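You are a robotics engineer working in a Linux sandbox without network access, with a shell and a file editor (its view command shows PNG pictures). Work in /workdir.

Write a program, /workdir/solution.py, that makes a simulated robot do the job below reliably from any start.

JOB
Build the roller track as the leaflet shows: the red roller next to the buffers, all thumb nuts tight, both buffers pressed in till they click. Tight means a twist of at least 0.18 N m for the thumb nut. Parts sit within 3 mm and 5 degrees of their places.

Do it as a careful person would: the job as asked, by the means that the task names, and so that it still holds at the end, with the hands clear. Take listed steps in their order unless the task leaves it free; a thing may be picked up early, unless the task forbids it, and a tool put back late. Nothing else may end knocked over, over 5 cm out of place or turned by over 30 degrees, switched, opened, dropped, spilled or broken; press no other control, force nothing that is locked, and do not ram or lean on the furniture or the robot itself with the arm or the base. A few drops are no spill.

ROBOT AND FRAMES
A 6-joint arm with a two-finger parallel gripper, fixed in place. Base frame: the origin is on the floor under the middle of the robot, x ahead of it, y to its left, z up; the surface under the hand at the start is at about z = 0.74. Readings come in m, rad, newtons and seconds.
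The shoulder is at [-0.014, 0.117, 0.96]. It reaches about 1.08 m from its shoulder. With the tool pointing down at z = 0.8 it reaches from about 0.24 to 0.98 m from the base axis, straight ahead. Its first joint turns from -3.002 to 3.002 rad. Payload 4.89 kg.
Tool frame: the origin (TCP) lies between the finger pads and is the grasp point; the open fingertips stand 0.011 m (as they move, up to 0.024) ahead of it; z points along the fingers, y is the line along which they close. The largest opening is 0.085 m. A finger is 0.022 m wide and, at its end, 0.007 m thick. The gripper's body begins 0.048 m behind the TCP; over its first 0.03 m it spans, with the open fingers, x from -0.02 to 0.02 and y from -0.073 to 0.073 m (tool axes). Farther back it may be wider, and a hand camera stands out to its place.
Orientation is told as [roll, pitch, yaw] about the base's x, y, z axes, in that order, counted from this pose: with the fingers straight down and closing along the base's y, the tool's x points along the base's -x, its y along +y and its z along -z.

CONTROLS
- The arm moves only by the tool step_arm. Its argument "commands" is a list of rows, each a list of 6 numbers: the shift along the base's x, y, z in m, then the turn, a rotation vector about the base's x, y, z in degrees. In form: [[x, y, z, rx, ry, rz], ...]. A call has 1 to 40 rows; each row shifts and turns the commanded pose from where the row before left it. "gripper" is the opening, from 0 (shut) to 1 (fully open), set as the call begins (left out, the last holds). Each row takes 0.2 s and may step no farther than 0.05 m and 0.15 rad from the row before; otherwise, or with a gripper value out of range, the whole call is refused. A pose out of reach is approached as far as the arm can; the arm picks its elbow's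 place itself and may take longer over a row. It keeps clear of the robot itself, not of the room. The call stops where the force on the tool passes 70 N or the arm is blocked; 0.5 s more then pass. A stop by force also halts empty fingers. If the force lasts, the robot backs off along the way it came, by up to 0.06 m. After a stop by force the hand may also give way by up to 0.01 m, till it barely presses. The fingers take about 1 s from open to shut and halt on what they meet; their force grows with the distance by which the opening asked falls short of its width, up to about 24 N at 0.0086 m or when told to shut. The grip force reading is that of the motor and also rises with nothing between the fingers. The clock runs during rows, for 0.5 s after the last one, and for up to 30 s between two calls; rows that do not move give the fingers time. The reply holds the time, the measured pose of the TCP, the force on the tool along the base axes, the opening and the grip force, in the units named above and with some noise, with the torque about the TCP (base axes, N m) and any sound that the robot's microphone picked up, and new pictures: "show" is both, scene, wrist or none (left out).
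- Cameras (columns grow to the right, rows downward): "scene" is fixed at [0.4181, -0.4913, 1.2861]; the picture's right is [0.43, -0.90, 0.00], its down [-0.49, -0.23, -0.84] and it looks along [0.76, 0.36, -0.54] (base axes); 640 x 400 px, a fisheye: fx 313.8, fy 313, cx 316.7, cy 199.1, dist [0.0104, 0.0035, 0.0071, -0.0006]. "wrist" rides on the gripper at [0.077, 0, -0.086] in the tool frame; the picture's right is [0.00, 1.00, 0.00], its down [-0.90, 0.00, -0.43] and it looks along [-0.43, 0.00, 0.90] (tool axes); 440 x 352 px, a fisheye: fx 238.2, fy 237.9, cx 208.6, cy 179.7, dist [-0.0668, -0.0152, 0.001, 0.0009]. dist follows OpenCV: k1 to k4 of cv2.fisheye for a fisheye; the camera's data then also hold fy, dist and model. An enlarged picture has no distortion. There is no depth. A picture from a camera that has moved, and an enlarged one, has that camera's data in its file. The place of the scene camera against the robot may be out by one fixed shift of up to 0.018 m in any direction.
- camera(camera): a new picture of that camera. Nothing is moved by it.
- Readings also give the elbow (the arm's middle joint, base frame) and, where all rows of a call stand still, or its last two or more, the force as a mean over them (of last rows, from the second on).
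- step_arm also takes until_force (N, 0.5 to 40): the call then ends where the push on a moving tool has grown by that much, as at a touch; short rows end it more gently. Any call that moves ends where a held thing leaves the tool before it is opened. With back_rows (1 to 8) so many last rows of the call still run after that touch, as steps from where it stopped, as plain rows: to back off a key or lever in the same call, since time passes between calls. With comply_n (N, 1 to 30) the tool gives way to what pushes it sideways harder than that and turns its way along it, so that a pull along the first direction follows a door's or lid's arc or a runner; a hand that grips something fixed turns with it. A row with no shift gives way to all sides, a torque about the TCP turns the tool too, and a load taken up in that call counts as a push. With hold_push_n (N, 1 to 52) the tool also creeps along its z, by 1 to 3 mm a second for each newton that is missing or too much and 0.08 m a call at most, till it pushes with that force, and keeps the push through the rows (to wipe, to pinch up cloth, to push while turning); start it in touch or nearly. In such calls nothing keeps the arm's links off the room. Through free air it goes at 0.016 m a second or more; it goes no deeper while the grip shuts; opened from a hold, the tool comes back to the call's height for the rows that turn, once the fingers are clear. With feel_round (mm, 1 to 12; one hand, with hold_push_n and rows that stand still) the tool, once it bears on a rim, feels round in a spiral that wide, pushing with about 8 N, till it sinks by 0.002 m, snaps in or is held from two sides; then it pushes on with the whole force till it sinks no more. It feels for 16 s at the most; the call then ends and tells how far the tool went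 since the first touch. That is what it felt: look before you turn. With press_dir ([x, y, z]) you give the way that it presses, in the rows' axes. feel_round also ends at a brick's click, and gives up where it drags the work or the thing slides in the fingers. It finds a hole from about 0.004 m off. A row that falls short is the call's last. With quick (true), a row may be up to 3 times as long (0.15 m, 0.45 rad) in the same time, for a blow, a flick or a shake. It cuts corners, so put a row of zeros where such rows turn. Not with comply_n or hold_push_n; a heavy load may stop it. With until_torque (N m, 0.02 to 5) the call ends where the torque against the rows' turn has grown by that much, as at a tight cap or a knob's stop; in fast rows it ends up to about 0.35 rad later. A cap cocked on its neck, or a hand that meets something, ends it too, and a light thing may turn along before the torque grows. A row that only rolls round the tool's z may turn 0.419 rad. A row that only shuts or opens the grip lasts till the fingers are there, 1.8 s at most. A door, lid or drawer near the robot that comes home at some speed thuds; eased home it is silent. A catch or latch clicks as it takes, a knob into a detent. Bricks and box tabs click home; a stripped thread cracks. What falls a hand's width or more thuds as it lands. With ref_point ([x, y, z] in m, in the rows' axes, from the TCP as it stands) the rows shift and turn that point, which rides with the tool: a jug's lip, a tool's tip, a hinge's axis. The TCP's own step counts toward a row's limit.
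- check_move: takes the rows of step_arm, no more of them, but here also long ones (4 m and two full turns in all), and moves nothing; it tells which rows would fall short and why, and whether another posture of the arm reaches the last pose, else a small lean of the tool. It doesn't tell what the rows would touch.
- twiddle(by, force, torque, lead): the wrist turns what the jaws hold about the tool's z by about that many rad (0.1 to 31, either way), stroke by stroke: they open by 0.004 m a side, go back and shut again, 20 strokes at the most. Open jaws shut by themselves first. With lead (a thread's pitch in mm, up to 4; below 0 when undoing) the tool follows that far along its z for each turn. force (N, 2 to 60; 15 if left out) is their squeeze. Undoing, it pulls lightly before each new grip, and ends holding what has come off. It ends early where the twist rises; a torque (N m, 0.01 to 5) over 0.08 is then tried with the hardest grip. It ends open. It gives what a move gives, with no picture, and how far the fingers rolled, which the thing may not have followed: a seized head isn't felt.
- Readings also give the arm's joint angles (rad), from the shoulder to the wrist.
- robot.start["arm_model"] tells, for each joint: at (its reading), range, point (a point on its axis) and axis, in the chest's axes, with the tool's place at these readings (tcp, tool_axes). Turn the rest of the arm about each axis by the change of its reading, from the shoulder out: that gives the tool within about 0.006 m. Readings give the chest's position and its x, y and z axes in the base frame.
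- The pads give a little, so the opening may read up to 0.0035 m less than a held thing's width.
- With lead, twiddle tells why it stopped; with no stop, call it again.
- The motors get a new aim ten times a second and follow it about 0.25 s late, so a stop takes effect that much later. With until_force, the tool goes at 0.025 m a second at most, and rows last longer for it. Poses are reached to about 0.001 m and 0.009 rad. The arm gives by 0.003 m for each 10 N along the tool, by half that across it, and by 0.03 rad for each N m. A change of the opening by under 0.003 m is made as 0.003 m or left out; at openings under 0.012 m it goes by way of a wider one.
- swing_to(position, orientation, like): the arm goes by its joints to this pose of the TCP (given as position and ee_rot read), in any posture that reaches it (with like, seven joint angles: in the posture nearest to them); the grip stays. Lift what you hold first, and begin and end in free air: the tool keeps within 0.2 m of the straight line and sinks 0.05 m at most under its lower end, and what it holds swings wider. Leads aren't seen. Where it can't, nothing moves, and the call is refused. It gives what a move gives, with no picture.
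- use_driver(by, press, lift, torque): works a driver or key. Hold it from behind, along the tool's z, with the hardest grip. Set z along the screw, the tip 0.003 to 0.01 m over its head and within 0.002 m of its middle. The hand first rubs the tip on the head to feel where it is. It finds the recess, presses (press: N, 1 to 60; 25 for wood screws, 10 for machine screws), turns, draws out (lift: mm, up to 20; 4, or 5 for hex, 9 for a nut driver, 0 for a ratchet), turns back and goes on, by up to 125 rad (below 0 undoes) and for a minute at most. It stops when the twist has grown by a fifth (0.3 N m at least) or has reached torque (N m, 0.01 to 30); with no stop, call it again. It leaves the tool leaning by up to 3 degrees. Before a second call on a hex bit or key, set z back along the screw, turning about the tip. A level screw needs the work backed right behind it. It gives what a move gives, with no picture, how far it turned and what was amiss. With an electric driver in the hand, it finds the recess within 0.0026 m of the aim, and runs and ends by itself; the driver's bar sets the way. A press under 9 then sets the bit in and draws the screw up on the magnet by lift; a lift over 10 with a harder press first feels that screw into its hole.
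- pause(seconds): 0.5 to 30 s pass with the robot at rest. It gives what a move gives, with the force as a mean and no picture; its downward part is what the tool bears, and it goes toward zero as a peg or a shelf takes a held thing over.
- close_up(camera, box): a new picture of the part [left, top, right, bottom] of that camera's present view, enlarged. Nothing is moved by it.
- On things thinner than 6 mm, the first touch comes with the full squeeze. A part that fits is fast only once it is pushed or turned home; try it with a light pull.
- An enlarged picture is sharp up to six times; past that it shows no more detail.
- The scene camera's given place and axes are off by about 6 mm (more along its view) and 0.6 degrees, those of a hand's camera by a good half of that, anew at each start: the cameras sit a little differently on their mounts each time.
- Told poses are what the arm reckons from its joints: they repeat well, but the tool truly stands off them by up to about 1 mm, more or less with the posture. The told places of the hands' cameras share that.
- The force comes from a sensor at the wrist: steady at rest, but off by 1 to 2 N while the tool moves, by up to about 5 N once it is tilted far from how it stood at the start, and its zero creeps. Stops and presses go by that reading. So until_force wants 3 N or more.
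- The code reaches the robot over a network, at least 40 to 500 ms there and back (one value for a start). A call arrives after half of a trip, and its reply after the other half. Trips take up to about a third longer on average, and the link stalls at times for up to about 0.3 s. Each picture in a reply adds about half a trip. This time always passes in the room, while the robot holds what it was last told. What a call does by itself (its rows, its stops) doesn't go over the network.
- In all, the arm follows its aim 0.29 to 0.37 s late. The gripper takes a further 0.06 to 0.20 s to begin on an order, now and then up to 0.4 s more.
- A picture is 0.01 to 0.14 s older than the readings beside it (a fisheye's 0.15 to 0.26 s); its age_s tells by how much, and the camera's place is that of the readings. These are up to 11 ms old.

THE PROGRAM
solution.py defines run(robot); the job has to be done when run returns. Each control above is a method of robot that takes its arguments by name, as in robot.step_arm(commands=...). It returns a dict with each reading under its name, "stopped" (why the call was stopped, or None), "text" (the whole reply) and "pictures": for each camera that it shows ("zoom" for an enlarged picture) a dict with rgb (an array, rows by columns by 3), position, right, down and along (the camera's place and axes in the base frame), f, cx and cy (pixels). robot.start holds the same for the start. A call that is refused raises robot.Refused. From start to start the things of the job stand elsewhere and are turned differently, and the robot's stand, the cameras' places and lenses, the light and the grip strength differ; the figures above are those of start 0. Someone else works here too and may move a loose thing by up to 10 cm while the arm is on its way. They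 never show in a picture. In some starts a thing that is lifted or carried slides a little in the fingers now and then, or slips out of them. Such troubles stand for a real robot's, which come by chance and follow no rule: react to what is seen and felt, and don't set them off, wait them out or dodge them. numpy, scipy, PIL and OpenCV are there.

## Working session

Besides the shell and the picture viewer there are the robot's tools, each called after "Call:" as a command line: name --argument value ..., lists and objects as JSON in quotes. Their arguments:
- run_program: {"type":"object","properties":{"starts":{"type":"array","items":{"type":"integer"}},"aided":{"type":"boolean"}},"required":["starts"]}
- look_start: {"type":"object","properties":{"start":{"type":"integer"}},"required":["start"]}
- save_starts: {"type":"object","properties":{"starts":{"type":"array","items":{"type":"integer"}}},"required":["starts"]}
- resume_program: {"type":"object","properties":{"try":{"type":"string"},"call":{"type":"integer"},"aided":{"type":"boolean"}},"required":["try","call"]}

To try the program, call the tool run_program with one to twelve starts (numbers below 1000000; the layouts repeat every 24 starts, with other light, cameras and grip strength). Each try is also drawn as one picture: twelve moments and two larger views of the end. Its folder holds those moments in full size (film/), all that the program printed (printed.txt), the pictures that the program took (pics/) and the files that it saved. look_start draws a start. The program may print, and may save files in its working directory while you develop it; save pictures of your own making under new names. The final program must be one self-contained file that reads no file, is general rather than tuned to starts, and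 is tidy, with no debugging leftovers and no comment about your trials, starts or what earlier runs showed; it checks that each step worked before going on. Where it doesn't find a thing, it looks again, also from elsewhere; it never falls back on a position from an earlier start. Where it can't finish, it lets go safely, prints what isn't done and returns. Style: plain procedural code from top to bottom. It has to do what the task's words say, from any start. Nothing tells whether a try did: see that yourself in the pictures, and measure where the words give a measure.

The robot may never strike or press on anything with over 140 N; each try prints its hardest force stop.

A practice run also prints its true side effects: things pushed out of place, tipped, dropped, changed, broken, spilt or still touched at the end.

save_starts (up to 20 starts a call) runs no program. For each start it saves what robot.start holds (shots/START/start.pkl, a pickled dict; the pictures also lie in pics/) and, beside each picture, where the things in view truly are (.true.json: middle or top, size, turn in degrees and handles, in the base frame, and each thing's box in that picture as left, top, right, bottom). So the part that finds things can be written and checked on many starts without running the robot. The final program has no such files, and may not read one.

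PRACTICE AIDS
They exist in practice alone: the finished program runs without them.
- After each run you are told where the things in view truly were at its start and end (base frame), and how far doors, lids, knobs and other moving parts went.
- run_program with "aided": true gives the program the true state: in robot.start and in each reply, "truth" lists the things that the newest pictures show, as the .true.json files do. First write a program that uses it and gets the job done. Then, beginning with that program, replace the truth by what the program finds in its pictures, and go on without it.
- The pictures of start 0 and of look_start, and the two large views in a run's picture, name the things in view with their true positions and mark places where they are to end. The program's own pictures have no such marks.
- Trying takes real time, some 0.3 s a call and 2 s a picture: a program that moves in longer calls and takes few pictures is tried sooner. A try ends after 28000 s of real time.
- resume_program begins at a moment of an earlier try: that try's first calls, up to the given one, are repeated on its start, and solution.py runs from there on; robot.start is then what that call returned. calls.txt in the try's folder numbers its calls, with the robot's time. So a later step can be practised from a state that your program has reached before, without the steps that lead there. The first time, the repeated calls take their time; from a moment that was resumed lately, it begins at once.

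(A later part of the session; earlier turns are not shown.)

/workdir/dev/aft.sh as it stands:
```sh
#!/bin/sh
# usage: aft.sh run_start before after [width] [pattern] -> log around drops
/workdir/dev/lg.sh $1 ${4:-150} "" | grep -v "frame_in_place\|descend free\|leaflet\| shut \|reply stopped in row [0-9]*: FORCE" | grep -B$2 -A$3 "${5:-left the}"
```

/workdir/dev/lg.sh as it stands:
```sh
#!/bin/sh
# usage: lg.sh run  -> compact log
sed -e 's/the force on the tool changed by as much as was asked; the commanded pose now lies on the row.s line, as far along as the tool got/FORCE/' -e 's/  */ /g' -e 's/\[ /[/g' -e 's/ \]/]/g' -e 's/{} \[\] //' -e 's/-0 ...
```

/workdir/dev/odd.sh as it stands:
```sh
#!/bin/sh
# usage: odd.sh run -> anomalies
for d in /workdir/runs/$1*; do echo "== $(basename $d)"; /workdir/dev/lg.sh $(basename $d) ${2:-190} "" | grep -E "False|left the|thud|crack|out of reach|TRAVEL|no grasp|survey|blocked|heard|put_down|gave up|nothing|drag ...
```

Call:
run_program --starts '[60,61,62,63,64,65,66,67,68,69,70,71]'

```text
start 60: the program ran to its end; ended at 2150 s after 597 calls; force stops 0; side effects: none; picture: runs/034_start60/film.png
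truly, at the start (base frame, m): track frame middle [0.577, -0.154, 0.775], turned 46.0 degrees; steel roller middle [0.581, 0.294, 0.766], turned -118.0 degrees; steel roller middle [0.524, 0.188, 0.766], turned -118.0 degrees; steel roller middle [0.609, -0.461, 0.766], turned -112.0 degrees; steel roller middle [0.586, -0.516, 0.766], turned -112.0 degrees; steel roller middle [0.564, -0.572, 0.766], turned -112.0 degrees; red roller middle [0.552, 0.241, 0.766], turned -118.0 degrees; guide rail middle [0.791, -0.186, 0.748], turned -89.0 degrees; guide rail middle [0.848, -0.253, 0.748], turned -89.0 degrees; thumb nut middle [0.819, 0.031, 0.748], turned -74.0 degrees; thumb nut middle [0.772, 0.273, 0.748], turned 161.0 degrees; thumb nut middle [0.756, 0.149, 0.748], turned 21.0 degrees; thumb nut middle [0.753, 0.345, 0.748], turned 167.0 degrees; rubber buffer middle [0.784, -0.399, 0.75], turned 178.0 degrees; rubber buffer middle [0.991, -0.512, 0.75], turned 107.0 degrees; roller cradle middle [0.586, -0.516, 0.755], turned -112.0 degrees
truly, at the end (base frame, m): track frame middle [0.577, -0.154, 0.775], turned 46.0 degrees; steel roller middle [0.525, -0.209, 0.776], turned -134.0 degrees; steel roller middle [0.49, -0.245, 0.776], turned -134.0 degrees; steel roller middle [0.56, -0.172, 0.776], turned -134.0 degrees; steel roller middle [0.594, -0.137, 0.776], turned -134.0 degrees; steel roller middle [0.629, -0.101, 0.776], turned -134.0 degrees; red roller middle [0.664, -0.065, 0.776], turned -134.0 degrees; guide rail middle [0.635, -0.21, 0.792], turned 46.0 degrees; guide rail middle [0.518, -0.099, 0.792], turned -134.0 degrees; thumb nut middle [0.705, -0.139, 0.808], turned -109.0 degrees; thumb nut middle [0.449, -0.17, 0.808], turned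 68.0 degrees; thumb nut middle [0.565, -0.282, 0.808], turned -61.0 degrees; thumb nut middle [0.588, -0.026, 0.808], turned 107.0 degrees; rubber buffer middle [0.716, -0.063, 0.782], turned 54.0 degrees; rubber buffer middle [0.664, -0.012, 0.782], turned 67.0 degrees; roller cradle middle [0.552, 0.241, 0.755], turned -118.0 degrees
truly, parts that move: paper lid turns from 0 (shut) to 100 (open) degrees: -0 at the start, -0 to -0 on the way, -0 at the end
The roller track is built.

start 61: the program ran to its end; ended at 1772 s after 575 calls; force stops 0; side effects: none; picture: runs/034_start61/film.png
truly, at the start (base frame, m): track frame middle [0.675, -0.125, 0.775], turned 126.0 degrees; steel roller middle [0.695, 0.277, 0.766], turned -119.0 degrees; steel roller middle [0.637, 0.172, 0.766], turned -119.0 degrees; steel roller middle [0.581, -0.422, 0.759], turned -96.0 degrees; steel roller middle [0.696, -0.477, 0.766], turned -59.0 degrees; steel roller middle [0.727, -0.528, 0.766], turned -59.0 degrees; red roller middle [0.666, 0.224, 0.766], turned -119.0 degrees; guide rail middle [0.901, -0.213, 0.748], turned -92.0 degrees; guide rail middle [0.948, -0.205, 0.748], turned -89.0 degrees; thumb nut middle [0.897, 0.171, 0.748], turned 108.0 degrees; thumb nut middle [0.972, 0.183, 0.748], turned -125.0 degrees; thumb nut middle [0.935, 0.242, 0.748], turned -36.0 degrees; thumb nut middle [0.988, 0.3, 0.748], turned -161.0 degrees; rubber buffer middle [0.851, -0.411, 0.75], turned 99.0 degrees; rubber buffer middle [0.955, -0.529, 0.772], turned 13.0 degrees
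truly, at the end (base frame, m): track frame middle [0.674, -0.126, 0.775], turned 126.0 degrees; steel roller middle [0.688, -0.146, 0.776], turned 126.0 degrees; steel roller middle [0.747, -0.228, 0.776], turned 126.0 degrees; steel roller middle [0.718, -0.186, 0.776], turned -54.0 degrees; steel roller middle [0.659, -0.106, 0.776], turned -54.0 degrees; steel roller middle [0.63, -0.065, 0.776], turned -54.0 degrees; red roller middle [0.602, -0.024, 0.776], turned -54.0 degrees; guide rail middle [0.74, -0.079, 0.792], turned -54.0 degrees; guide rail middle [0.608, -0.174, 0.792], turned -54.0 degrees; thumb nut middle [0.798, -0.16, 0.808], turned 58.0 degrees; thumb nut middle [0.667, -0.254, 0.808], turned 177.0 degrees; thumb nut middle [0.682, 0.003, 0.808], turned -90.0 degrees; thumb nut middle [0.55, -0.091, 0.808], turned 99.0 degrees; rubber buffer middle [0.609, 0.028, 0.782], turned 143.0 degrees; rubber buffer middle [0.55, -0.014, 0.782], turned 34.0 degrees; roller cradle middle [0.666, 0.224, 0.755], turned -119.0 degrees
The roller track is built.

start 62: the program ran to its end; ended at 1792 s after 593 calls; force stops 0; side effects: none; picture: runs/034_start62/film.png
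truly, at the start (base frame, m): track frame middle [0.612, -0.205, 0.775], turned -67.0 degrees; steel roller middle [0.61, 0.286, 0.766], turned -92.0 degrees; steel roller middle [0.634, 0.102, 0.758], turned 12.0 degrees; steel roller middle [0.61, -0.484, 0.766], turned -93.0 degrees; steel roller middle [0.607, -0.544, 0.766], turned -93.0 degrees; steel roller middle [0.604, -0.604, 0.766], turned -93.0 degrees; red roller middle [0.608, 0.226, 0.766], turned -92.0 degrees; guide rail middle [0.803, -0.214, 0.748], turned -92.0 degrees; guide rail middle [0.854, -0.23, 0.748], turned -90.0 degrees; thumb nut middle [0.841, 0.147, 0.748], turned 75.0 degrees; thumb nut middle [0.765, 0.244, 0.748], turned -71.0 degrees; thumb nut middle [0.89, 0.234, 0.748], turned -30.0 degrees; thumb nut middle [0.641, 0.363, 0.748], turned 94.0 degrees; rubber buffer middle [0.924, -0.411, 0.75], turned -122.0 degrees; rubber buffer middle [0.764, -0.531, 0.772], turned 21.0 degrees; roller cradle middle [0.607, -0.544, 0.755], turned -93.0 degrees
truly, at the end (base frame, m): track frame middle [0.611, -0.205, 0.775], turned -67.0 degrees; steel roller middle [0.583, -0.136, 0.776], turned -67.0 degrees; steel roller middle [0.564, -0.089, 0.776], turned 113.0 degrees; steel roller middle [0.602, -0.182, 0.776], turned -67.0 degrees; steel roller middle [0.622, -0.228, 0.776], turned -67.0 degrees; steel roller middle [0.641, -0.274, 0.776], turned 113.0 degrees; red roller middle [0.66, -0.32, 0.776], turned 113.0 degrees; guide rail middle [0.537, -0.236, 0.792], turned -67.0 degrees; guide rail middle [0.686, -0.173, 0.792], turned -67.0 degrees; thumb nut middle [0.576, -0.329, 0.808], turned -4.0 degrees; thumb nut middle [0.498, -0.145, 0.808], turned -131.0 degrees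; thumb nut middle [0.647, -0.081, 0.808], turned -73.0 degrees; thumb nut middle [0.725, -0.266, 0.808], turned 12.0 degrees; rubber buffer middle [0.708, -0.341, 0.782], turned 14.0 degrees; rubber buffer middle [0.641, -0.369, 0.782], turned -5.0 degrees; buffer block middle [0.753, -0.503, 0.747], turned -68.0 degrees
truly, parts that move: paper lid turns from 0 (shut) to 100 (open) degrees: -0 at the start, -0 to -0 on the way, -0 at the end
The roller track is built.

start 63: the program ran to its end; ended at 1883 s after 550 calls; force stops 0; side effects: none; picture: runs/034_start63/film.png
truly, at the start (base frame, m): track frame middle [0.529, -0.276, 0.775], turned 33.0 degrees; steel roller middle [0.513, 0.203, 0.766], turned -70.0 degrees; steel roller middle [0.578, 0.044, 0.759], turned 177.0 degrees; steel roller middle [0.616, -0.509, 0.766], turned -102.0 degrees; steel roller middle [0.604, -0.567, 0.766], turned -102.0 degrees; steel roller middle [0.591, -0.626, 0.766], turned -102.0 degrees; red roller middle [0.533, 0.147, 0.766], turned -70.0 degrees; guide rail middle [0.762, -0.301, 0.748], turned -91.0 degrees; guide rail middle [0.8, -0.339, 0.748], turned -90.0 degrees; thumb nut middle [0.792, -0.043, 0.748], turned -174.0 degrees; thumb nut middle [0.794, 0.14, 0.748], turned -1.0 degrees; thumb nut middle [0.89, 0.251, 0.748], turned -144.0 degrees; rubber buffer middle [0.876, -0.489, 0.75], turned -66.0 degrees; rubber buffer middle [0.811, -0.694, 0.75], turned 31.0 degrees; red lead middle [0.548, 0.429, 0.743]; roller cradle middle [0.533, 0.147, 0.755], turned -70.0 degrees
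truly, at the end (base frame, m): track frame middle [0.529, -0.276, 0.775], turned 33.0 degrees; steel roller middle [0.425, -0.345, 0.776], turned -147.0 degrees; steel roller middle [0.467, -0.317, 0.776], turned -147.0 degrees; steel roller middle [0.507, -0.288, 0.776], turned -147.0 degrees; steel roller middle [0.551, -0.263, 0.776], turned 33.0 degrees; steel roller middle [0.592, -0.235, 0.776], turned 33.0 degrees; red roller middle [0.633, -0.207, 0.776], turned -147.0 degrees; guide rail middle [0.574, -0.344, 0.792], turned -147.0 degrees; guide rail middle [0.484, -0.209, 0.792], turned 34.0 degrees; thumb nut middle [0.49, -0.398, 0.808], turned 120.0 degrees; thumb nut middle [0.401, -0.263, 0.808], turned 72.0 degrees; thumb nut middle [0.657, -0.289, 0.808], turned -63.0 degrees; thumb nut middle [0.568, -0.153, 0.808], turned 147.0 degrees; rubber buffer middle [0.684, -0.217, 0.782], turned 52.0 degrees; rubber buffer middle [0.645, -0.157, 0.782], turned 90.0 degrees; leaflet middle [0.938, -0.226, 0.873], turned -87.0 degrees
truly, parts that move: paper lid turns from 0 (shut) to 100 (open) degrees: -0 at the start, -0 to -0 on the way, -0 at the end; barcode scanner trigger turns from 0 (shut) to 12 (open) degrees: -0 at the start, -0 to -0 on the way, -0 at the end; print key slides from 0 (shut) to 3 (open) mm: -0 at the start, -0 to -0 on the way, -0 at the end; label remover bottle trigger turns from 0 (shut) to 20 (open) degrees: -0 at the start, -0 to -0 on the way, -0 at the end
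The roller track is built.

start 64: the program ran to its end; ended at 1889 s after 600 calls; force stops 0; side effects: none; picture: runs/034_start64/film.png
truly, at the start (base frame, m): track frame middle [0.558, -0.089, 0.775], turned 131.0 degrees; steel roller middle [0.559, 0.295, 0.766], turned -101.0 degrees; steel roller middle [0.537, 0.177, 0.766], turned -101.0 degrees; steel roller middle [0.668, -0.425, 0.758], turned 176.0 degrees; steel roller middle [0.64, -0.555, 0.766], turned -83.0 degrees; steel roller middle [0.638, -0.64, 0.761], turned 128.0 degrees; red roller middle [0.548, 0.236, 0.766], turned -101.0 degrees; guide rail middle [0.775, -0.144, 0.748], turned -87.0 degrees; guide rail middle [0.849, -0.253, 0.748], turned -88.0 degrees; thumb nut middle [0.792, 0.17, 0.748], turned -40.0 degrees; thumb nut middle [0.734, 0.274, 0.748], turned -160.0 degrees; thumb nut middle [0.72, 0.155, 0.748], turned -166.0 degrees; thumb nut middle [0.681, 0.326, 0.748], turned -178.0 degrees; rubber buffer middle [0.97, -0.407, 0.75], turned -53.0 degrees; rubber buffer middle [0.948, -0.537, 0.75], turned 143.0 degrees; roller cradle middle [0.548, 0.236, 0.755], turned -101.0 degrees
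truly, at the end (base frame, m): track frame middle [0.558, -0.089, 0.775], turned 131.0 degrees; steel roller middle [0.608, -0.146, 0.776], turned 131.0 degrees; steel roller middle [0.641, -0.183, 0.776], turned -49.0 degrees; steel roller middle [0.575, -0.108, 0.776], turned -49.0 degrees; steel roller middle [0.542, -0.07, 0.776], turned 131.0 degrees; steel roller middle [0.51, -0.032, 0.776], turned 131.0 degrees; red roller middle [0.476, 0.005, 0.776], turned -49.0 degrees; guide rail middle [0.62, -0.035, 0.792], turned -49.0 degrees; guide rail middle [0.498, -0.142, 0.792], turned 131.0 degrees; thumb nut middle [0.431, -0.068, 0.808], turned -102.0 degrees; thumb nut middle [0.563, -0.218, 0.808], turned 123.0 degrees; thumb nut middle [0.685, -0.111, 0.808], turned 148.0 degrees; thumb nut middle [0.553, 0.039, 0.808], turned 118.0 degrees; rubber buffer middle [0.478, 0.056, 0.782], turned 122.0 degrees; rubber buffer middle [0.424, 0.009, 0.782], turned -94.0 degrees; roller cradle middle [0.548, 0.236, 0.755], turned -101.0 degrees
truly, parts that move: label remover bottle trigger turns from 0 (shut) to 20 (open) degrees: -0 at the start, -0 to -0 on the way, -0 at the end; barcode scanner trigger turns from 0 (shut) to 12 (open) degrees: -0 at the start, -0 to -0 on the way, -0 at the end; paper lid turns from 0 (shut) to 100 (open) degrees: -0 at the start, -0 to -0 on the way, -0 at the end; station power switch turns from -14 (shut) to 14 (open) degrees: 14 at the start, 14 to 14 on the way, 14 at the end; print key slides from 0 (shut) to 3 (open) mm: -0 at the start, -0 to -0 on the way, -0 at the end
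The roller track is built.

start 65: the program ran to its end; ended at 1722 s after 560 calls; force stops 0; side effects: none; picture: runs/034_start65/film.png
truly, at the start (base frame, m): track frame middle [0.545, -0.12, 0.775], turned 54.0 degrees; steel roller middle [0.662, 0.26, 0.766], turned -95.0 degrees; steel roller middle [0.652, 0.14, 0.766], turned -95.0 degrees; steel roller middle [0.59, -0.54, 0.766], turned -97.0 degrees; steel roller middle [0.583, -0.599, 0.766], turned -97.0 degrees; steel roller middle [0.575, -0.659, 0.766], turned -97.0 degrees; red roller middle [0.657, 0.2, 0.766], turned -95.0 degrees; guide rail middle [0.585, -0.374, 0.748], turned 179.0 degrees; guide rail middle [0.831, -0.246, 0.748], turned -93.0 degrees; thumb nut middle [0.84, 0.136, 0.748], turned -109.0 degrees; thumb nut middle [0.889, 0.2, 0.748], turned 84.0 degrees; rubber buffer middle [0.807, -0.442, 0.75], turned 84.0 degrees; rubber buffer middle [0.745, -0.619, 0.772], turned -27.0 degrees
truly, at the end (base frame, m): track frame middle [0.544, -0.12, 0.775], turned 54.0 degrees; steel roller middle [0.501, -0.181, 0.776], turned -126.0 degrees; steel roller middle [0.472, -0.222, 0.776], turned -126.0 degrees; steel roller middle [0.53, -0.141, 0.776], turned -125.0 degrees; steel roller middle [0.559, -0.1, 0.776], turned 54.0 degrees; steel roller middle [0.588, -0.059, 0.776], turned -126.0 degrees; red roller middle [0.617, -0.018, 0.776], turned 55.0 degrees; guide rail middle [0.611, -0.167, 0.792], turned -125.0 degrees; guide rail middle [0.479, -0.074, 0.792], turned 54.0 degrees; thumb nut middle [0.552, -0.249, 0.808], turned -171.0 degrees; thumb nut middle [0.42, -0.154, 0.808], turned -178.0 degrees; thumb nut middle [0.537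, 0.008, 0.808], turned -140.0 degrees; thumb nut middle [0.669, -0.086, 0.808], turned 30.0 degrees; rubber buffer middle [0.668, -0.009, 0.782], turned -124.0 degrees; rubber buffer middle [0.61, 0.033, 0.782], turned 38.0 degrees; roller cradle middle [0.657, 0.2, 0.755], turned -95.0 degrees
truly, parts that move: label remover bottle trigger turns from 0 (shut) to 20 (open) degrees: -0 at the start, -0 to -0 on the way, -0 at the end; paper lid turns from 0 (shut) to 100 (open) degrees: -0 at the start, -0 to -0 on the way, -0 at the end; mode switch turns from -14 (shut) to 14 (open) degrees: -14 at the start, -14 to -14 on the way, -14 at the end; station power switch turns from -14 (shut) to 14 (open) degrees: 14 at the start, 14 to 14 on the way, 14 at the end; print key slides from 0 (shut) to 3 (open) mm: -0 at the start, -0 to -0 on the way, -0 at the end
The roller track is built.

start 66: the program ran to its end; ended at 1912 s after 608 calls; force stops 0; side effects: none; picture: runs/034_start66/film.png
truly, at the start (base frame, m): track frame middle [0.499, -0.229, 0.775], turned 29.0 degrees; steel roller middle [0.554, 0.162, 0.766], turned -105.0 degrees; steel roller middle [0.523, 0.046, 0.766], turned -105.0 degrees; steel roller middle [0.628, -0.373, 0.755], turned 100.0 degrees; steel roller middle [0.517, -0.628, 0.766], turned -90.0 degrees; steel roller middle [0.517, -0.688, 0.766], turned -90.0 degrees; red roller middle [0.538, 0.104, 0.766], turned -105.0 degrees; guide rail middle [0.748, -0.237, 0.748], turned -86.0 degrees; guide rail middle [0.804, -0.324, 0.748], turned -91.0 degrees; thumb nut middle [0.755, -0.04, 0.748], turned 75.0 degrees; thumb nut middle [0.734, 0.056, 0.748], turned 126.0 degrees; thumb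 nut middle [0.785, 0.188, 0.748], turned 140.0 degrees; thumb nut middle [0.876, 0.209, 0.748], turned -43.0 degrees; rubber buffer middle [0.832, -0.539, 0.75], turned 53.0 degrees; rubber buffer middle [0.736, -0.715, 0.75], turned 173.0 degrees; roller cradle middle [0.538, 0.104, 0.755], turned -105.0 degrees
truly, at the end (base frame, m): track frame middle [0.499, -0.229, 0.775], turned 29.0 degrees; steel roller middle [0.434, -0.267, 0.776], turned -150.0 degrees; steel roller middle [0.39, -0.291, 0.776], turned -151.0 degrees; steel roller middle [0.477, -0.242, 0.776], turned 29.0 degrees; steel roller middle [0.52, -0.217, 0.776], turned -151.0 degrees; steel roller middle [0.564, -0.193, 0.776], turned 29.0 degrees; red roller middle [0.607, -0.168, 0.776], turned -151.0 degrees; guide rail middle [0.539, -0.3, 0.792], turned -151.0 degrees; guide rail middle [0.459, -0.159, 0.792], turned -150.0 degrees; thumb nut middle [0.626, -0.251, 0.808], turned 39.0 degrees; thumb nut middle [0.451, -0.349, 0.808], turned -17.0 degrees; thumb nut middle [0.372, -0.207, 0.808], turned 10.0 degrees; thumb nut middle [0.546, -0.11, 0.808], turned -82.0 degrees; rubber buffer middle [0.658, -0.181, 0.782], turned 49.0 degrees; rubber buffer middle [0.623, -0.118, 0.782], turned 91.0 degrees; roller cradle middle [0.538, 0.104, 0.755], turned -105.0 degrees
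truly, parts that move: paper lid turns from 0 (shut) to 100 (open) degrees: -0 at the start, -0 to -0 on the way, -0 at the end
The roller track is built.

start 67: the program ran to its end; ended at 1886 s after 606 calls; force stops 0; side effects: none; picture: runs/034_start67/film.png
truly, at the start (base frame, m): track frame middle [0.566, -0.268, 0.775], turned -96.0 degrees; steel roller middle [0.584, 0.255, 0.766], turned -73.0 degrees; steel roller middle [0.607, 0.037, 0.755], turned 16.0 degrees; steel roller middle [0.563, -0.537, 0.766], turned -97.0 degrees; steel roller middle [0.555, -0.597, 0.766], turned -97.0 degrees; steel roller middle [0.547, -0.656, 0.766], turned -97.0 degrees; red roller middle [0.602, 0.198, 0.766], turned -73.0 degrees; guide rail middle [0.726, -0.319, 0.748], turned 98.0 degrees; guide rail middle [0.789, -0.281, 0.748], turned -89.0 degrees; thumb nut middle [0.782, -0.037, 0.748], turned -174.0 degrees; thumb nut middle [0.76, 0.17, 0.748], turned 32.0 degrees; thumb nut middle [0.835, 0.204, 0.748], turned -16.0 degrees; thumb nut middle [0.706, 0.336, 0.748], turned -13.0 degrees; rubber buffer middle [0.86, -0.379, 0.75], turned -70.0 degrees; rubber buffer middle [0.892, -0.487, 0.75], turned 172.0 degrees; roller cradle middle [0.555, -0.597, 0.755], turned -97.0 degrees
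truly, at the end (base frame, m): track frame middle [0.566, -0.268, 0.775], turned -96.0 degrees; steel roller middle [0.574, -0.193, 0.776], turned -96.0 degrees; steel roller middle [0.58, -0.144, 0.776], turned -96.0 degrees; steel roller middle [0.568, -0.243, 0.776], turned -96.0 degrees; steel roller middle [0.562, -0.292, 0.776], turned -96.0 degrees; steel roller middle [0.558, -0.342, 0.776], turned -96.0 degrees; red roller middle [0.553, -0.392, 0.776], turned -96.0 degrees; guide rail middle [0.486, -0.259, 0.792], turned -96.0 degrees; guide rail middle [0.646, -0.276, 0.792], turned -96.0 degrees; thumb nut middle [0.475, -0.358, 0.808], turned 121.0 degrees; thumb nut middle [0.496, -0.16, 0.808], turned -32.0 degrees; thumb nut middle [0.636, -0.376, 0.808], turned -97.0 degrees; thumb nut middle [0.657, -0.177, 0.808], turned -77.0 degrees; rubber buffer middle [0.513, -0.425, 0.782], turned -136.0 degrees; rubber buffer middle [0.584, -0.433, 0.782], turned -62.0 degrees; roller cradle middle [0.555, -0.597, 0.755], turned -97.0 degrees
truly, parts that move: paper lid turns from 0 (shut) to 100 (open) degrees: -0 at the start, -0 to -0 on the way, -0 at the end
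The roller track is built.

start 68: the program ran to its end; ended at 1950 s after 652 calls; force stops 0; side effects: none; picture: runs/034_start68/film.png
truly, at the start (base frame, m): track frame middle [0.596, -0.188, 0.775], turned -21.0 degrees; steel roller middle [0.572, 0.249, 0.766], turned -59.0 degrees; steel roller middle [0.672, 0.091, 0.755], turned 92.0 degrees; steel roller middle [0.681, -0.415, 0.766], turned -79.0 degrees; steel roller middle [0.692, -0.474, 0.766], turned -79.0 degrees; steel roller middle [0.704, -0.533, 0.766], turned -79.0 degrees; red roller middle [0.603, 0.198, 0.766], turned -59.0 degrees; guide rail middle [0.855, -0.257, 0.748], turned -90.0 degrees; guide rail middle [0.9, -0.289, 0.748], turned -90.0 degrees; thumb nut middle [0.806, 0.017, 0.748], turned -160.0 degrees; thumb nut middle [0.769, 0.11, 0.748], turned 100.0 degrees; thumb nut middle [0.927, 0.224, 0.748], turned -83.0 degrees; thumb nut middle [0.846, 0.171, 0.748], turned -32.0 degrees; rubber buffer middle [0.953, -0.453, 0.75], turned 68.0 degrees; rubber buffer middle [0.943, -0.599, 0.75], turned -124.0 degrees
truly, at the end (base frame, m): track frame middle [0.595, -0.188, 0.775], turned -21.0 degrees; steel roller middle [0.478, -0.142, 0.776], turned -21.0 degrees; steel roller middle [0.525, -0.16, 0.776], turned 159.0 degrees; steel roller middle [0.571, -0.179, 0.776], turned 159.0 degrees; steel roller middle [0.619, -0.196, 0.776], turned -21.0 degrees; steel roller middle [0.665, -0.213, 0.776], turned -21.0 degrees; red roller middle [0.712, -0.231, 0.776], turned -21.0 degrees; guide rail middle [0.565, -0.263, 0.792], turned 159.0 degrees; guide rail middle [0.625, -0.112, 0.792], turned 159.0 degrees; thumb nut middle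 [0.659, -0.299, 0.808], turned 136.0 degrees; thumb nut middle [0.473, -0.228, 0.808], turned 87.0 degrees; thumb nut middle [0.717, -0.148, 0.808], turned -146.0 degrees; thumb nut middle [0.531, -0.076, 0.808], turned -90.0 degrees; rubber buffer middle [0.734, -0.28, 0.782], turned -177.0 degrees; rubber buffer middle [0.76, -0.212, 0.782], turned 150.0 degrees; leaflet middle [1.034, -0.1, 0.873], turned -91.0 degrees
The roller track is built.

start 69: the program ran to its end; ended at 2069 s after 708 calls; force stops 0; side effects: none; picture: runs/034_start69/film.png
truly, at the start (base frame, m): track frame middle [0.552, -0.234, 0.775], turned -116.0 degrees; steel roller middle [0.647, 0.273, 0.766], turned -87.0 degrees; steel roller middle [0.654, 0.154, 0.766], turned -87.0 degrees; steel roller middle [0.641, -0.524, 0.766], turned -96.0 degrees; steel roller middle [0.635, -0.584, 0.766], turned -96.0 degrees; steel roller middle [0.629, -0.643, 0.766], turned -96.0 degrees; red roller middle [0.651, 0.214, 0.766], turned -87.0 degrees; guide rail middle [0.792, -0.294, 0.748], turned -96.0 degrees; guide rail middle [0.848, -0.274, 0.748], turned -91.0 degrees; thumb nut middle [0.691, 0.063, 0.748], turned 41.0 degrees; thumb nut middle [0.797, 0.247, 0.748], turned -91.0 degrees; rubber buffer middle [0.868, -0.61, 0.75], turned -19.0 degrees; rubber buffer middle [0.799, -0.594, 0.772], turned -2.0 degrees
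truly, at the end (base frame, m): track frame middle [0.551, -0.234, 0.775], turned -116.0 degrees; steel roller middle [0.586, -0.168, 0.776], turned -116.0 degrees; steel roller middle [0.608, -0.122, 0.776], turned -116.0 degrees; steel roller middle [0.561, -0.211, 0.776], turned 63.0 degrees; steel roller middle [0.541, -0.256, 0.776], turned -117.0 degrees; steel roller middle [0.519, -0.301, 0.776], turned -116.0 degrees; red roller middle [0.496, -0.346, 0.776], turned 64.0 degrees; guide rail middle [0.479, -0.199, 0.792], turned -116.0 degrees; guide rail middle [0.624, -0.271, 0.792], turned -116.0 degrees; thumb nut middle [0.579, -0.36, 0.808], turned -36.0 degrees; thumb nut middle [0.523, -0.108, 0.808], turned -136.0 degrees; thumb nut middle [0.668, -0.18, 0.808], turned -166.0 degrees; thumb nut middle [0.434, -0.288, 0.808], turned -177.0 degrees; rubber buffer middle [0.511, -0.396, 0.782], turned 19.0 degrees; rubber buffer middle [0.447, -0.364, 0.782], turned -44.0 degrees; roller cradle middle [0.635, -0.584, 0.755], turned -96.0 degrees
truly, parts that move: label remover bottle trigger turns from 0 (shut) to 20 (open) degrees: -0 at the start, -0 to -0 on the way, -0 at the end; paper lid turns from 0 (shut) to 100 (open) degrees: -0 at the start, -0 to -0 on the way, -0 at the end; barcode scanner trigger turns from 0 (shut) to 12 (open) degrees: -0 at the start, -0 to -0 on the way, -0 at the end
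The roller track is built.

start 70: the program ran to its end; ended at 1877 s after 568 calls; force stops 0; side effects: none; picture: runs/034_start70/film.png
truly, at the start (base frame, m): track frame middle [0.584, -0.239, 0.775], turned 76.0 degrees; steel roller middle [0.503, 0.192, 0.766], turned -63.0 degrees; steel roller middle [0.558, 0.086, 0.766], turned -63.0 degrees; steel roller middle [0.639, -0.508, 0.766], turned -74.0 degrees; steel roller middle [0.656, -0.565, 0.766], turned -74.0 degrees; steel roller middle [0.672, -0.623, 0.766], turned -74.0 degrees; red roller middle [0.53, 0.139, 0.766], turned -63.0 degrees; guide rail middle [0.775, -0.211, 0.748], turned 79.0 degrees; guide rail middle [0.847, -0.172, 0.748], turned -92.0 degrees; thumb nut middle [0.767, -0.013, 0.748], turned -161.0 degrees; thumb nut middle [0.936, 0.125, 0.748], turned 151.0 degrees; thumb nut middle [0.833, 0.119, 0.748], turned 80.0 degrees; thumb nut middle [0.878, 0.248, 0.748], turned -145.0 degrees; rubber buffer middle [0.879, -0.44, 0.75], turned -115.0 degrees; rubber buffer middle [0.94, -0.549, 0.75], turned -115.0 degrees; roller cradle middle [0.53, 0.139, 0.755], turned -63.0 degrees
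truly, at the end (base frame, m): track frame middle [0.584, -0.239, 0.775], turned 76.0 degrees; steel roller middle [0.554, -0.361, 0.776], turned -104.0 degrees; steel roller middle [0.565, -0.312, 0.776], turned -104.0 degrees; steel roller middle [0.577, -0.264, 0.776], turned 76.0 degrees; steel roller middle [0.59, -0.215, 0.776], turned -104.0 degrees; steel roller middle [0.602, -0.167, 0.776], turned 76.0 degrees; red roller middle [0.614, -0.118, 0.776], turned -104.0 degrees; guide rail middle [0.662, -0.26, 0.792], turned 76.0 degrees; guide rail middle [0.506, -0.219, 0.792], turned -104.0 degrees; thumb nut middle [0.638, -0.356, 0.808], turned 150.0 degrees; thumb nut middle [0.53, -0.123, 0.808], turned 56.0 degrees; thumb nut middle [0.687, -0.162, 0.808], turned 36.0 degrees; thumb nut middle [0.481, -0.317, 0.808], turned 70.0 degrees; rubber buffer middle [0.658, -0.09, 0.782], turned 100.0 degrees; rubber buffer middle [0.588, -0.073, 0.782], turned 48.0 degrees; roller cradle middle [0.53, 0.139, 0.755], turned -63.0 degrees
truly, parts that move: label remover bottle trigger turns from 0 (shut) to 20 (open) degrees: -0 at the start, -0 to -0 on the way, -0 at the end; paper lid turns from 0 (shut) to 100 (open) degrees: -0 at the start, -0 to -0 on the way, -0 at the end
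The roller track is built.

start 71: the program ran to its end; ended at 1993 s after 603 calls; force stops 0; side effects: none; picture: runs/034_start71/film.png
truly, at the start (base frame, m): track frame middle [0.593, -0.289, 0.775], turned -95.0 degrees; steel roller middle [0.64, 0.243, 0.766], turned -80.0 degrees; steel roller middle [0.681, 0.06, 0.758], turned 168.0 degrees; steel roller middle [0.621, -0.517, 0.766], turned -92.0 degrees; steel roller middle [0.619, -0.577, 0.766], turned -92.0 degrees; steel roller middle [0.626, -0.711, 0.755], turned -112.0 degrees; red roller middle [0.65, 0.183, 0.766], turned -80.0 degrees; guide rail middle [0.749, -0.232, 0.748], turned -99.0 degrees; guide rail middle [0.833, -0.258, 0.748], turned -93.0 degrees; thumb nut middle [0.818, 0.054, 0.748], turned -39.0 degrees; thumb nut middle [0.813, 0.194, 0.748], turned -58.0 degrees; thumb nut middle [0.907, 0.249, 0.748], turned 87.0 degrees; thumb nut middle [0.787, 0.246, 0.748], turned -162.0 degrees; rubber buffer middle [0.858, -0.505, 0.75], turned -26.0 degrees; rubber buffer middle [0.878, -0.623, 0.75], turned 117.0 degrees; roller cradle middle [0.65, 0.183, 0.755], turned -80.0 degrees
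truly, at the end (base frame, m): track frame middle [0.592, -0.289, 0.775], turned -95.0 degrees; steel roller middle [0.598, -0.214, 0.776], turned 85.0 degrees; steel roller middle [0.604, -0.165, 0.776], turned 85.0 degrees; steel roller middle [0.594, -0.264, 0.776], turned -95.0 degrees; steel roller middle [0.591, -0.314, 0.776], turned 85.0 degrees; steel roller middle [0.587, -0.363, 0.776], turned 85.0 degrees; red roller middle [0.583, -0.414, 0.776], turned -94.0 degrees; guide rail middle [0.512, -0.283, 0.792], turned -95.0 degrees; guide rail middle [0.673, -0.295, 0.792], turned -94.0 degrees; thumb nut middle [0.52, -0.183, 0.808], turned -98.0 degrees; thumb nut middle [0.681, -0.196, 0.808], turned -120.0 degrees; thumb nut middle [0.665, -0.395, 0.808], turned 9.0 degrees; thumb nut middle [0.503, -0.382, 0.808], turned 110.0 degrees; rubber buffer middle [0.543, -0.448, 0.782], turned -170.0 degrees; rubber buffer middle [0.615, -0.454, 0.782], turned 75.0 degrees; roller cradle middle [0.619, -0.577, 0.755], turned -92.0 degrees
The roller track is built.
```

```bash
cd /workdir; dev/odd.sh 034 135 | grep -v "put_down None" | sed -e 's/; the commanded pose is now the measured one//' | cut -c1-135; python dev/stats.py 034 | tail -30
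```

```text
== 034_start60
 57.0 c25 survey None
1796.5 c458 reply stopped in row 8: the arm was blocked (forearm on something outside) {'th
1800.5 c460 pick buffer False 0.034
1822.0 c469 pick buffer False 0.034
2008.6 c544 reply {'out of reach, approached as far as the arm can': 'row 4 (row 4: joint 3 at its end (1 is at the shoulder); short by
== 034_start61
 24.9 c18 survey None
1744.8 c562 reply stopped in row 3: it sank and bears again, or is held from two sides {'th
== 034_start62
 33.1 c24 survey None
 152.3 c78 lower_home False
 674.1 c350 pick thumb nut False 0.0397
 960.4 c412 reply stopped in row 3: it sank and bears again, or is held from two sides {'th
1764.2 c580 reply stopped in row 3: it sank and bears again, or is held from two sides {'th
== 034_start63
 52.3 c27 survey None
1715.1 c486 reply stopped in row 3: it sank and bears again, or is held from two sides {'th
== 034_start64
 35.5 c24 survey None
== 034_start65
 33.8 c24 survey None
== 034_start66
 38.0 c26 survey None
1419.2 c456 SLID thumb nut 2.9
1419.2 c456 lower_home False
1760.3 c541 reply stopped in row 3: it sank and bears again, or is held from two sides {'th
== 034_start67
 128.9 c55 reply stopped in row 6: the held thing left the tool [0.6063, 0.0371, 0.8172] [-
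 128.9 c55 pick steel roller False 0.0
 517.0 c262 pick guide rail False 0.0218
== 034_start68
 34.8 c24 survey None
 181.0 c87 reply stopped in row 5: the held thing left the tool [0.6582, 0.0474, 0.8908] [0
 181.0 c87 TRAVEL SHORT [133.39 207.93 47.5]
 181.0 c87 lower_home False
 462.2 c232 reply stopped in row 9: the held thing left the tool {'heard': 'thud'} [] [0.68
 462.2 c232 TRAVEL SHORT [-25.08 259.22 45.2]
 462.2 c232 lower_home False
 554.9 c281 reply stopped in row 6: the held thing left the tool [0.7291, -0.2545, 0.8401] 
 554.9 c281 TRAVEL SHORT [185.45 -0.16 -35.9]
 554.9 c281 lower_home False
 768.1 c388 SLID thumb nut 1.6
 768.1 c388 lower_home False
1800.8 c585 reply stopped in row 3: it sank and bears again, or is held from two sides {'th
== 034_start69
 35.4 c24 survey None
 184.3 c87 reply stopped in row 7: the held thing left the tool [0.6625, 0.09, 0.8898] [0.8
 184.3 c87 TRAVEL SHORT [77.34 256.77 40.9]
 184.3 c87 lower_home False
 206.8 c102 pick steel roller False 0.0456
 230.3 c116 pick steel roller False 0.0384
 253.8 c130 pick steel roller False 0.0384
 281.3 c143 pick steel roller False 0.0456
 305.9 c157 pick steel roller False 0.0384
 329.5 c171 pick steel roller False 0.0384
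 728.3 c365 reply stopped in row 7: the held thing left the tool [0.7854, -0.3048, 0.8211] 
 728.3 c365 pick guide rail False 0.0
1648.5 c585 survey None
1931.5 c643 reply stopped in row 3: it sank and bears again, or is held from two sides {'th
== 034_start70
 36.0 c24 survey None
 895.4 c344 pick thumb nut False 0.04
== 034_start71
 37.3 c24 survey None
calibrate       assembly      n= 24 med 0.79 low 0.59(71:1) 0.60(71:2) 0.64(68:2) 0.65(64:1) 0.65(64:2) [5.13 3.49 0.97 0.   0.   0.35]
frame_in_place  assembly      n=173 med 0.86 low 0.47(71:78) 0.61(64:80) 0.64(65:70) 0.66(67:76) 0.67(63:10) [1.2  2.15 0.   0.   0.   0.35]
look_at_frame   assembly      n=230 med 0.71 low 0.43(71:46) 0.43(71:47) 0.47(71:88) 0.47(71:89) 0.49(70:80) [ 2.58 11.21  7.14  0.    0.    1.26]
measure_load    buffer        n= 24 med 0.77 low 0.40(69:86) 0.41(62:83) 0.56(67:85) 0.59(69:93) 0.67(65:76) [1.07 0.84 0.   0.   0.   0.08]
measure_load    guide rail    n= 24 med 0.94 low 0.87(63:41) 0.89(65:36) 0.91(67:40) 0.91(69:54) 0.92(64:40) [0.8  0.92 0.   0.   0.   0.11]
measure_load    red roller    n= 12 med 0.89 low 0.83(67:33) 0.84(61:31) 0.84(70:31) 0.84(71:33) 0.85(64:33) [0.18 0.6  0.   0.   0.   0.28]
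measure_load    steel roller  n= 63 med 0.80 low 0.59(63:26) 0.68(64:23) 0.69(66:26) 0.69(69:37) 0.70(69:27) [1.2  1.26 0.   0.   0.   0.42]
measure_load    thumb nut     n= 50 med 0.95 low 0.75(60:56) 0.76(65:59) 0.83(66:72) 0.83(71:52) 0.84(63:64) [2.95 1.39 0.   0.   0.   0.  ]
pick            buffer        n= 46 med 0.93 low 0.00(60:66) 0.85(64:70) 0.85(68:78) 0.85(71:83) 0.86(63:67) [0.96 0.98 1.24 0.   0.   0.55]
pick            guide rail    n= 32 med 0.76 low 0.74(68:38) 0.74(71:36) 0.74(71:43) 0.75(60:34) 0.75(65:39) [1.15 0.94 1.02 0.29 0.04 0.14]
pick            red roller    n= 13 med 0.88 low 0.86(60:29) 0.86(62:40) 0.86(67:31) 0.87(66:29) 0.88(61:29) [0.63 0.37 0.   0.   0.   0.12]
pick            steel roller  n= 73 med 0.89 low 0.75(71:4) 0.77(62:4) 0.78(64:26) 0.79(61:9) 0.79(64:14) [1.23 2.89 0.31 0.   0.04 0.58]
pick            thumb nut     n= 56 med 0.97 low 0.00(62:56) 0.00(70:49) 0.82(69:79) 0.90(67:59) 0.95(65:62) [0.94 0.74 0.   0.   0.   0.  ]
width steel roller 29.0 29.7
width red roller 29.0 29.7
width guide rail 17.8 19.2
width thumb nut 24.8 25.7
width buffer 17.9 52.5
```

```bash
cd /workdir && dev/aft.sh 034_start60 6 30 230 "blocked" | sed -e 's/; the commanded pose is now the measured one//g' | cut -c1-230; dev/aft.sh 034_start60 3 2 330 "out of reach"
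```

```text
1766.0 c448 STEP thumb nut True
1766.0 c448 search buffer 12 0.87@0.780,-0.400 0.87@0.990,-0.507
1772.2 c450 search buffer 1 0.91@0.777,-0.400
1778.0 c454 fit 63 identify buffer share 0.95 up 0 at [777.27 -399.12 750.]
1778.0 c454 grasp cost 0.00 crowd 1.70 open 34 final True tilt 60 r 0.821 spare 0.253 [21.64 0 13.65 0 60. 0.]
1792.4 c457 fit 64 pick buffer share 0.97 moved [0.02 -0.53 0 0 0 0.1] at [777.27 -398.58 750.]
1796.5 c458 reply stopped in row 8: the arm was blocked (forearm on something outside) {'the forearm leant on something, up to 79 N': '', 'hardest press of base, trunk or arm so far': '7
1796.5 c458 descend TOUCH off [-5.35 4.92 42.35] [-0.21 0.39 -0.4]
1798.5 c459 reply {'hardest press of base, trunk or arm so far': '79 N', 'stops so far': 1} [] [0.7502, -0.3928, 0.8072] [0.1, -0.7, -1.2] 0.034
1800.5 c460 reply {'hardest press of base, trunk or arm so far': '79 N', 'stops so far': 1} [] [0.7554, -0.3979, 0.8141] [-0.4, -0.5, -1.6] 0.034
1800.5 c460 pick buffer False 0.034
1807.7 c461 reply {'hardest press of base, trunk or arm so far': '79 N', 'stops so far': 1} [] [0.7766, -0.4134, 0.9774] [1.1, -0.5, -0.3] 0.034
1807.7 c462 search buffer 1 0.90@0.777,-0.397
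1814.3 c464 reply {'hardest press of base, trunk or arm so far': '79 N', 'stops so far': 1} [] [0.7901, -0.3905, 0.9774] [0.4, -0.6, -0.2] 0.034
1814.3 c466 fit 65 identify buffer share 0.95 up 0 at [777.49 -399.02 750.]
1814.3 c466 grasp cost 1.75 crowd 0.14 open 34 final False tilt 15 r 0.821 spare 0.163 [3.16 0 18.27 23.49 0 178.46]
1818.5 c467 reply {'hardest press of base, trunk or arm so far': '79 N', 'stops so far': 1} [] [0.7901, -0.3905, 0.9774] [1.0, -0.7, -0.4] 0.034
1822.0 c468 reply {'hardest press of base, trunk or arm so far': '79 N', 'stops so far': 1} [] [0.7739, -0.3992, 0.8189] [0.6, -0.1, -0.6] 0.034
1822.0 c469 fit 66 pick buffer share 0.00 moved [0. 0 0. 0 0 0.] at [777.49 -399.02 750.]
1822.0 c469 pick buffer False 0.034
1825.5 c470 reply {'hardest press of base, trunk or arm so far': '79 N', 'stops so far': 1} [] [0.7918, -0.3989, 0.9775] [0.9, -0.7, -0.2] 0.034
1825.5 c471 search buffer 1 0.90@0.682,-0.340
1828.8 c472 reply {'hardest press of base, trunk or arm so far': '79 N', 'stops so far': 1} [] [0.6974, -0.3406, 0.9779] [1.2, -0.6, -0.8] 0.034
1828.8 c473 search buffer 1 0.91@0.682,-0.340
1834.5 c475 reply {'hardest press of base, trunk or arm so far': '79 N', 'stops so far': 1} [] [0.665, -0.3121, 0.9763] [1.1, -1.0, -0.6] 0.034
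1834.5 c477 fit 67 identify buffer share 0.87 up 0 at [681.6 -339.62 750.]
1834.5 c477 grasp cost 1.50 crowd 0.00 open 34 final False tilt 0 r 0.708 spare 0.218 [0. 0 16.25 0 0. 180.]
1838.7 c478 reply {'hardest press of base, trunk or arm so far': '79 N', 'stops so far': 1} [] [0.665, -0.3121, 0.9763] [1.0, -0.7, -0.7] 0.034
1841.9 c479 reply {'hardest press of base, trunk or arm so far': '79 N', 'stops so far': 1} [] [0.6813, -0.3393, 0.816] [0.7, -0.5, 0.0] 0.034
1841.9 c480 fit 68 pick buffer share 0.98 moved [-0.03 -0.19 0 0. 0 -0.06] at [681.79 -339.63 750.]
1846.1 c481 reply {'hardest press of base, trunk or arm so far': '79 N', 'stops so far': 1} [] [0.6816, -0.3396, 0.7796] [0.8, -0.3, 0.1] 0.034
1848.5 c482 reply {'hardest press of base, trunk or arm so far': '79 N', 'stops so far': 1} [] [0.6816, -0.3394, 0.7737] [1.1, -0.7, 0.2] 0.034
1851.1 c483 reply {'hardest press of base, trunk or arm so far': '79 N', 'stops so far': 1} [] [0.6819, -0.3401, 0.7663] [1.1, -0.4, 0.1] 0.034
1853.1 c484 reply {'hardest press of base, trunk or arm so far': '79 N', 'stops so far': 1} [] [0.6819, -0.3401, 0.7663] [0.8, -0.8, 0.3] 0.0185
1855.9 c485 reply {'hardest press of base, trunk or arm so far': '79 N', 'stops so far': 1} [] [0.6818, -0.34, 0.816] [0.6, -0.5, -0.7] 0.0185
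1855.9 c485 pick buffer True 0.0185
1855.9 c485 carry 8 over 0
2003.1 c541 reply {'hardest press of base, trunk or arm so far': '79 N', 'stops so far': 1} [] [0.7559, -0.2583, 0.7683] [1.7, -1.5, 1.2] 0.0185
2004.6 c542 descend TOUCH off [0.05 -0.03 6.98] [-0.05 0.02 0.07]
2006.6 c543 reply {'hardest press of base, trunk or arm so far': '79 N', 'stops so far': 1} [] [0.7557, -0.2581, 0.7679] [1.7, -1.3, 1.4] 0.0525
2008.6 c544 reply {'out of reach, approached as far as the arm can': 'row 4 (row 4: joint 3 at its end (1 is at the shoulder); short by 0.007 m and 0.0 rad)', 'hardest press of base, trunk or arm so far': '79 N', 'stops so far': 1} [] [0.7601, -0.2655, 0.8109] [1.6, -1.6, 0.7] 0.0525
2008.6 c544 put_down None
2014.5 c545 reply {'hardest press of base, trunk or arm so far': '79 N', 'stops so far': 1} [] [0.7614, -0.2414, 0.9775] [0.7, -0.4, -0.1] 0.0525
```

```bash
cd /workdir && dev/lg.sh 034_start69 150 "" | sed -n '/c87 reply/,/c190 /p' | grep -v "FORCE" | head -52; echo; dev/lg.sh 034_start62 150 "" | grep -B14 "c78 lower_home" | grep -v FORCE
```

```text
 184.3 c87 reply stopped in row 7: the held thing left the tool; the commanded pose is now the measured one [0.6625, 0.09, 0.8898] [0.8, 1.2, 0.2] 0.0
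 184.3 c87 TRAVEL SHORT [77.34 256.77 40.9]
 184.3 c87 lower_home False
 186.3 c89 search steel roller 1 0.85@0.708,-0.055
 188.9 c91 search steel roller 1 0.86@0.708,-0.057 0.81@0.608,-0.127 0.49@0.885,-0.040
 193.1 c95 fit 10 identify steel roller share 0.91 up 0 at [706.29 -60.05 755.]
 193.1 c95 grasp cost 0.43 crowd 0.72 open 45 final True tilt 0 r 0.649 spare 0.267 [12. 0 12.65 0 0. 0.]
 198.6 c98 fit 11 pick steel roller share 0.91 moved [-0.06 -0.19 0 0 0 -0.02] at [706.26 -60.25 755.]
 203.6 c100 descend TOUCH off [0.05 -0.05 9.55] [0.17 0.17 0.38]
 206.8 c102 pick steel roller False 0.0456
 209.3 c104 search steel roller 1 0.86@0.708,-0.060 0.83@0.608,-0.125 0.52@0.885,-0.075
 213.7 c108 fit 12 identify steel roller share 0.96 up 0 at [706.34 -59.89 755.]
 213.7 c108 grasp cost 0.90 crowd 0.10 open 38 final True tilt 0 r 0.649 spare 0.278 [0. 0 17.65 0 0. 0.]
 220.3 c111 fit 13 pick steel roller share 0.90 moved [-0.1 -0.06 0 0 0 -0.] at [706.24 -59.96 755.]
 227.1 c114 descend TOUCH off [-0.44 0.16 5.55] [0.4 0 -0.25]
 230.3 c116 pick steel roller False 0.0384
 232.6 c118 search steel roller 1 0.86@0.708,-0.060 0.84@0.608,-0.125 0.44@0.882,-0.065
 237.1 c122 fit 14 identify steel roller share 0.96 up 0 at [706.23 -59.94 755.]
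 237.1 c122 grasp cost 0.90 crowd 0.10 open 38 final True tilt 0 r 0.649 spare 0.278 [0. 0 17.65 0 0. 0.]
 243.8 c125 fit 15 pick steel roller share 0.91 moved [-1.15 -0.15 0 0 0 0.04] at [707.35 -59.64 755.]
 250.6 c128 descend TOUCH off [0.15 -0.36 5.65] [-0.23 0 -0.21]
 253.8 c130 pick steel roller False 0.0384
 258.1 c132 search steel roller 1 0.87@0.708,-0.057 0.82@0.605,-0.127 0.41@0.882,-0.095
 263.3 c136 fit 16 identify steel roller share 0.94 up 0 at [706.47 -59.93 755.]
 263.3 c136 grasp cost 0.43 crowd 0.72 open 45 final True tilt 0 r 0.649 spare 0.267 [-12. 0 12.65 0 0. 0.]
 273.0 c139 fit 17 pick steel roller share 0.92 moved [-0.72 -0.22 0 0 0 0.07] at [707.15 -59.62 755.]
 278.1 c141 descend TOUCH off [0.36 -0.09 9.65] [-0.63 0.4 -0.02]
 281.3 c143 pick steel roller False 0.0456
 285.6 c145 search steel roller 1 0.86@0.708,-0.057 0.78@0.608,-0.127 0.40@0.882,-0.090
 290.8 c149 fit 18 identify steel roller share 0.94 up 0 at [706.42 -59.94 755.]
 290.8 c149 grasp cost 1.33 crowd 0.02 open 38 final True tilt 0 r 0.649 spare 0.290 [-12. 0 17.65 0 0. 0.]
 295.9 c152 fit 19 pick steel roller share 0.91 moved [-0.46 -0.01 0 0 0 0.04] at [705.97 -60.02 755.]
 302.6 c155 descend TOUCH off [0.42 0.41 5.55] [0.4 0 -0.1]
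 305.9 c157 pick steel roller False 0.0384
 308.4 c159 search steel roller 1 0.87@0.708,-0.060 0.84@0.608,-0.125 0.45@0.885,-0.067
 312.6 c163 fit 20 identify steel roller share 0.96 up 0 at [706.09 -59.78 755.]
 312.6 c163 grasp cost 1.33 crowd 0.02 open 38 final True tilt 0 r 0.649 spare 0.290 [12. 0 17.65 0 0. 0.]
 319.6 c166 fit 21 pick steel roller share 0.94 moved [-1.23 0.05 0 0 0 0.01] at [707.32 -59.66 755.]
 326.3 c169 descend TOUCH off [0.38 -0.33 5.75] [0 0 0.1]
 329.5 c171 pick steel roller False 0.0384
 333.8 c173 search steel roller 1 0.86@0.708,-0.057 0.79@0.605,-0.127 0.41@0.882,-0.092
 339.1 c177 fit 22 identify steel roller share 0.93 up 0 at [706.62 -60.06 755.]
 339.1 c177 grasp cost 2.35 crowd 0.00 open 45 final False tilt 0 r 0.649 spare 0.251 [28. 0 12.65 0 0. 0.]
 344.1 c180 fit 23 pick steel roller share 0.92 moved [-0.77 0.03 0 0 0 0.] at [705.85 -60.14 755.]
 351.6 c183 descend free off [0.2 0.6 -0.25] [0.11 0.29 -0.13]
 353.2 c184 shut 0.0296
 355.6 c185 pick steel roller True 0.0296
 368.2 c189 descend TOUCH off [0.55 -0.2 5.95] [0 0.29 0.2]
 371.6 c191 put_down None
 375.3 c193 search steel roller 1 0.85@0.695,-0.002 0.84@0.608,-0.125
 380.4 c197 fit 24 identify steel roller share 0.92 up 0 at [695.38 -3.09 755.]
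 380.4 c197 grasp cost 0.00 crowd 0.00 open 45 final True tilt 0 r 0.635 spare 0.293 [0. 0 12.65 0 0. 0.]

 121.0 c58 fit 6 measure_load steel roller share 0.80 moved [0.6 -0.14 0 0. 0 -0.11] at [563.7 -89.87 806.3]
 123.2 c59 descend TOUCH off [-0.78 -0.06 20.8] [-0.11 0 -0.03]
 128.0 c62 fit 7 look_at_frame assembly share 0.89 moved [0.13 0.2 0 0 0 0.01] at [612.75 -204.84 740.]
 133.1 c65 fit 8 frame_in_place assembly share 0.92 moved [0.55 -0.94 0 0 0. 0.02] at [612.1 -205.71 740.]
 133.1 c66 fit 9 measure_load steel roller share 0.77 moved [0.1 -0.15 0 0. 0 -0.09] at [563.54 -89.14 805.4]
 135.2 c67 descend TOUCH off [0.4 -0.05 22.] [-0.11 0 -0.03]
 140.0 c70 fit 10 look_at_frame assembly share 0.90 moved [-0.2 -0.15 0 0 0. 0.] at [612.54 -204.72 740.]
 145.3 c73 fit 11 frame_in_place assembly share 0.88 moved [0.57 -1. 0 0 0 -0.06] at [611.85 -205.64 740.]
 145.3 c74 fit 12 measure_load steel roller share 0.83 moved [0.2 -0.26 0 0 0 -0.1] at [562.89 -89.15 806.1]
 147.5 c75 descend TOUCH off [-0.27 -0.35 21.] [0. 0 -0.03]
 152.3 c78 fit 13 look_at_frame assembly share 0.88 moved [-0.07 0.06 0 0 0 0.02] at [612.57 -204.64 740.]
 152.3 c78 lower_home False
```

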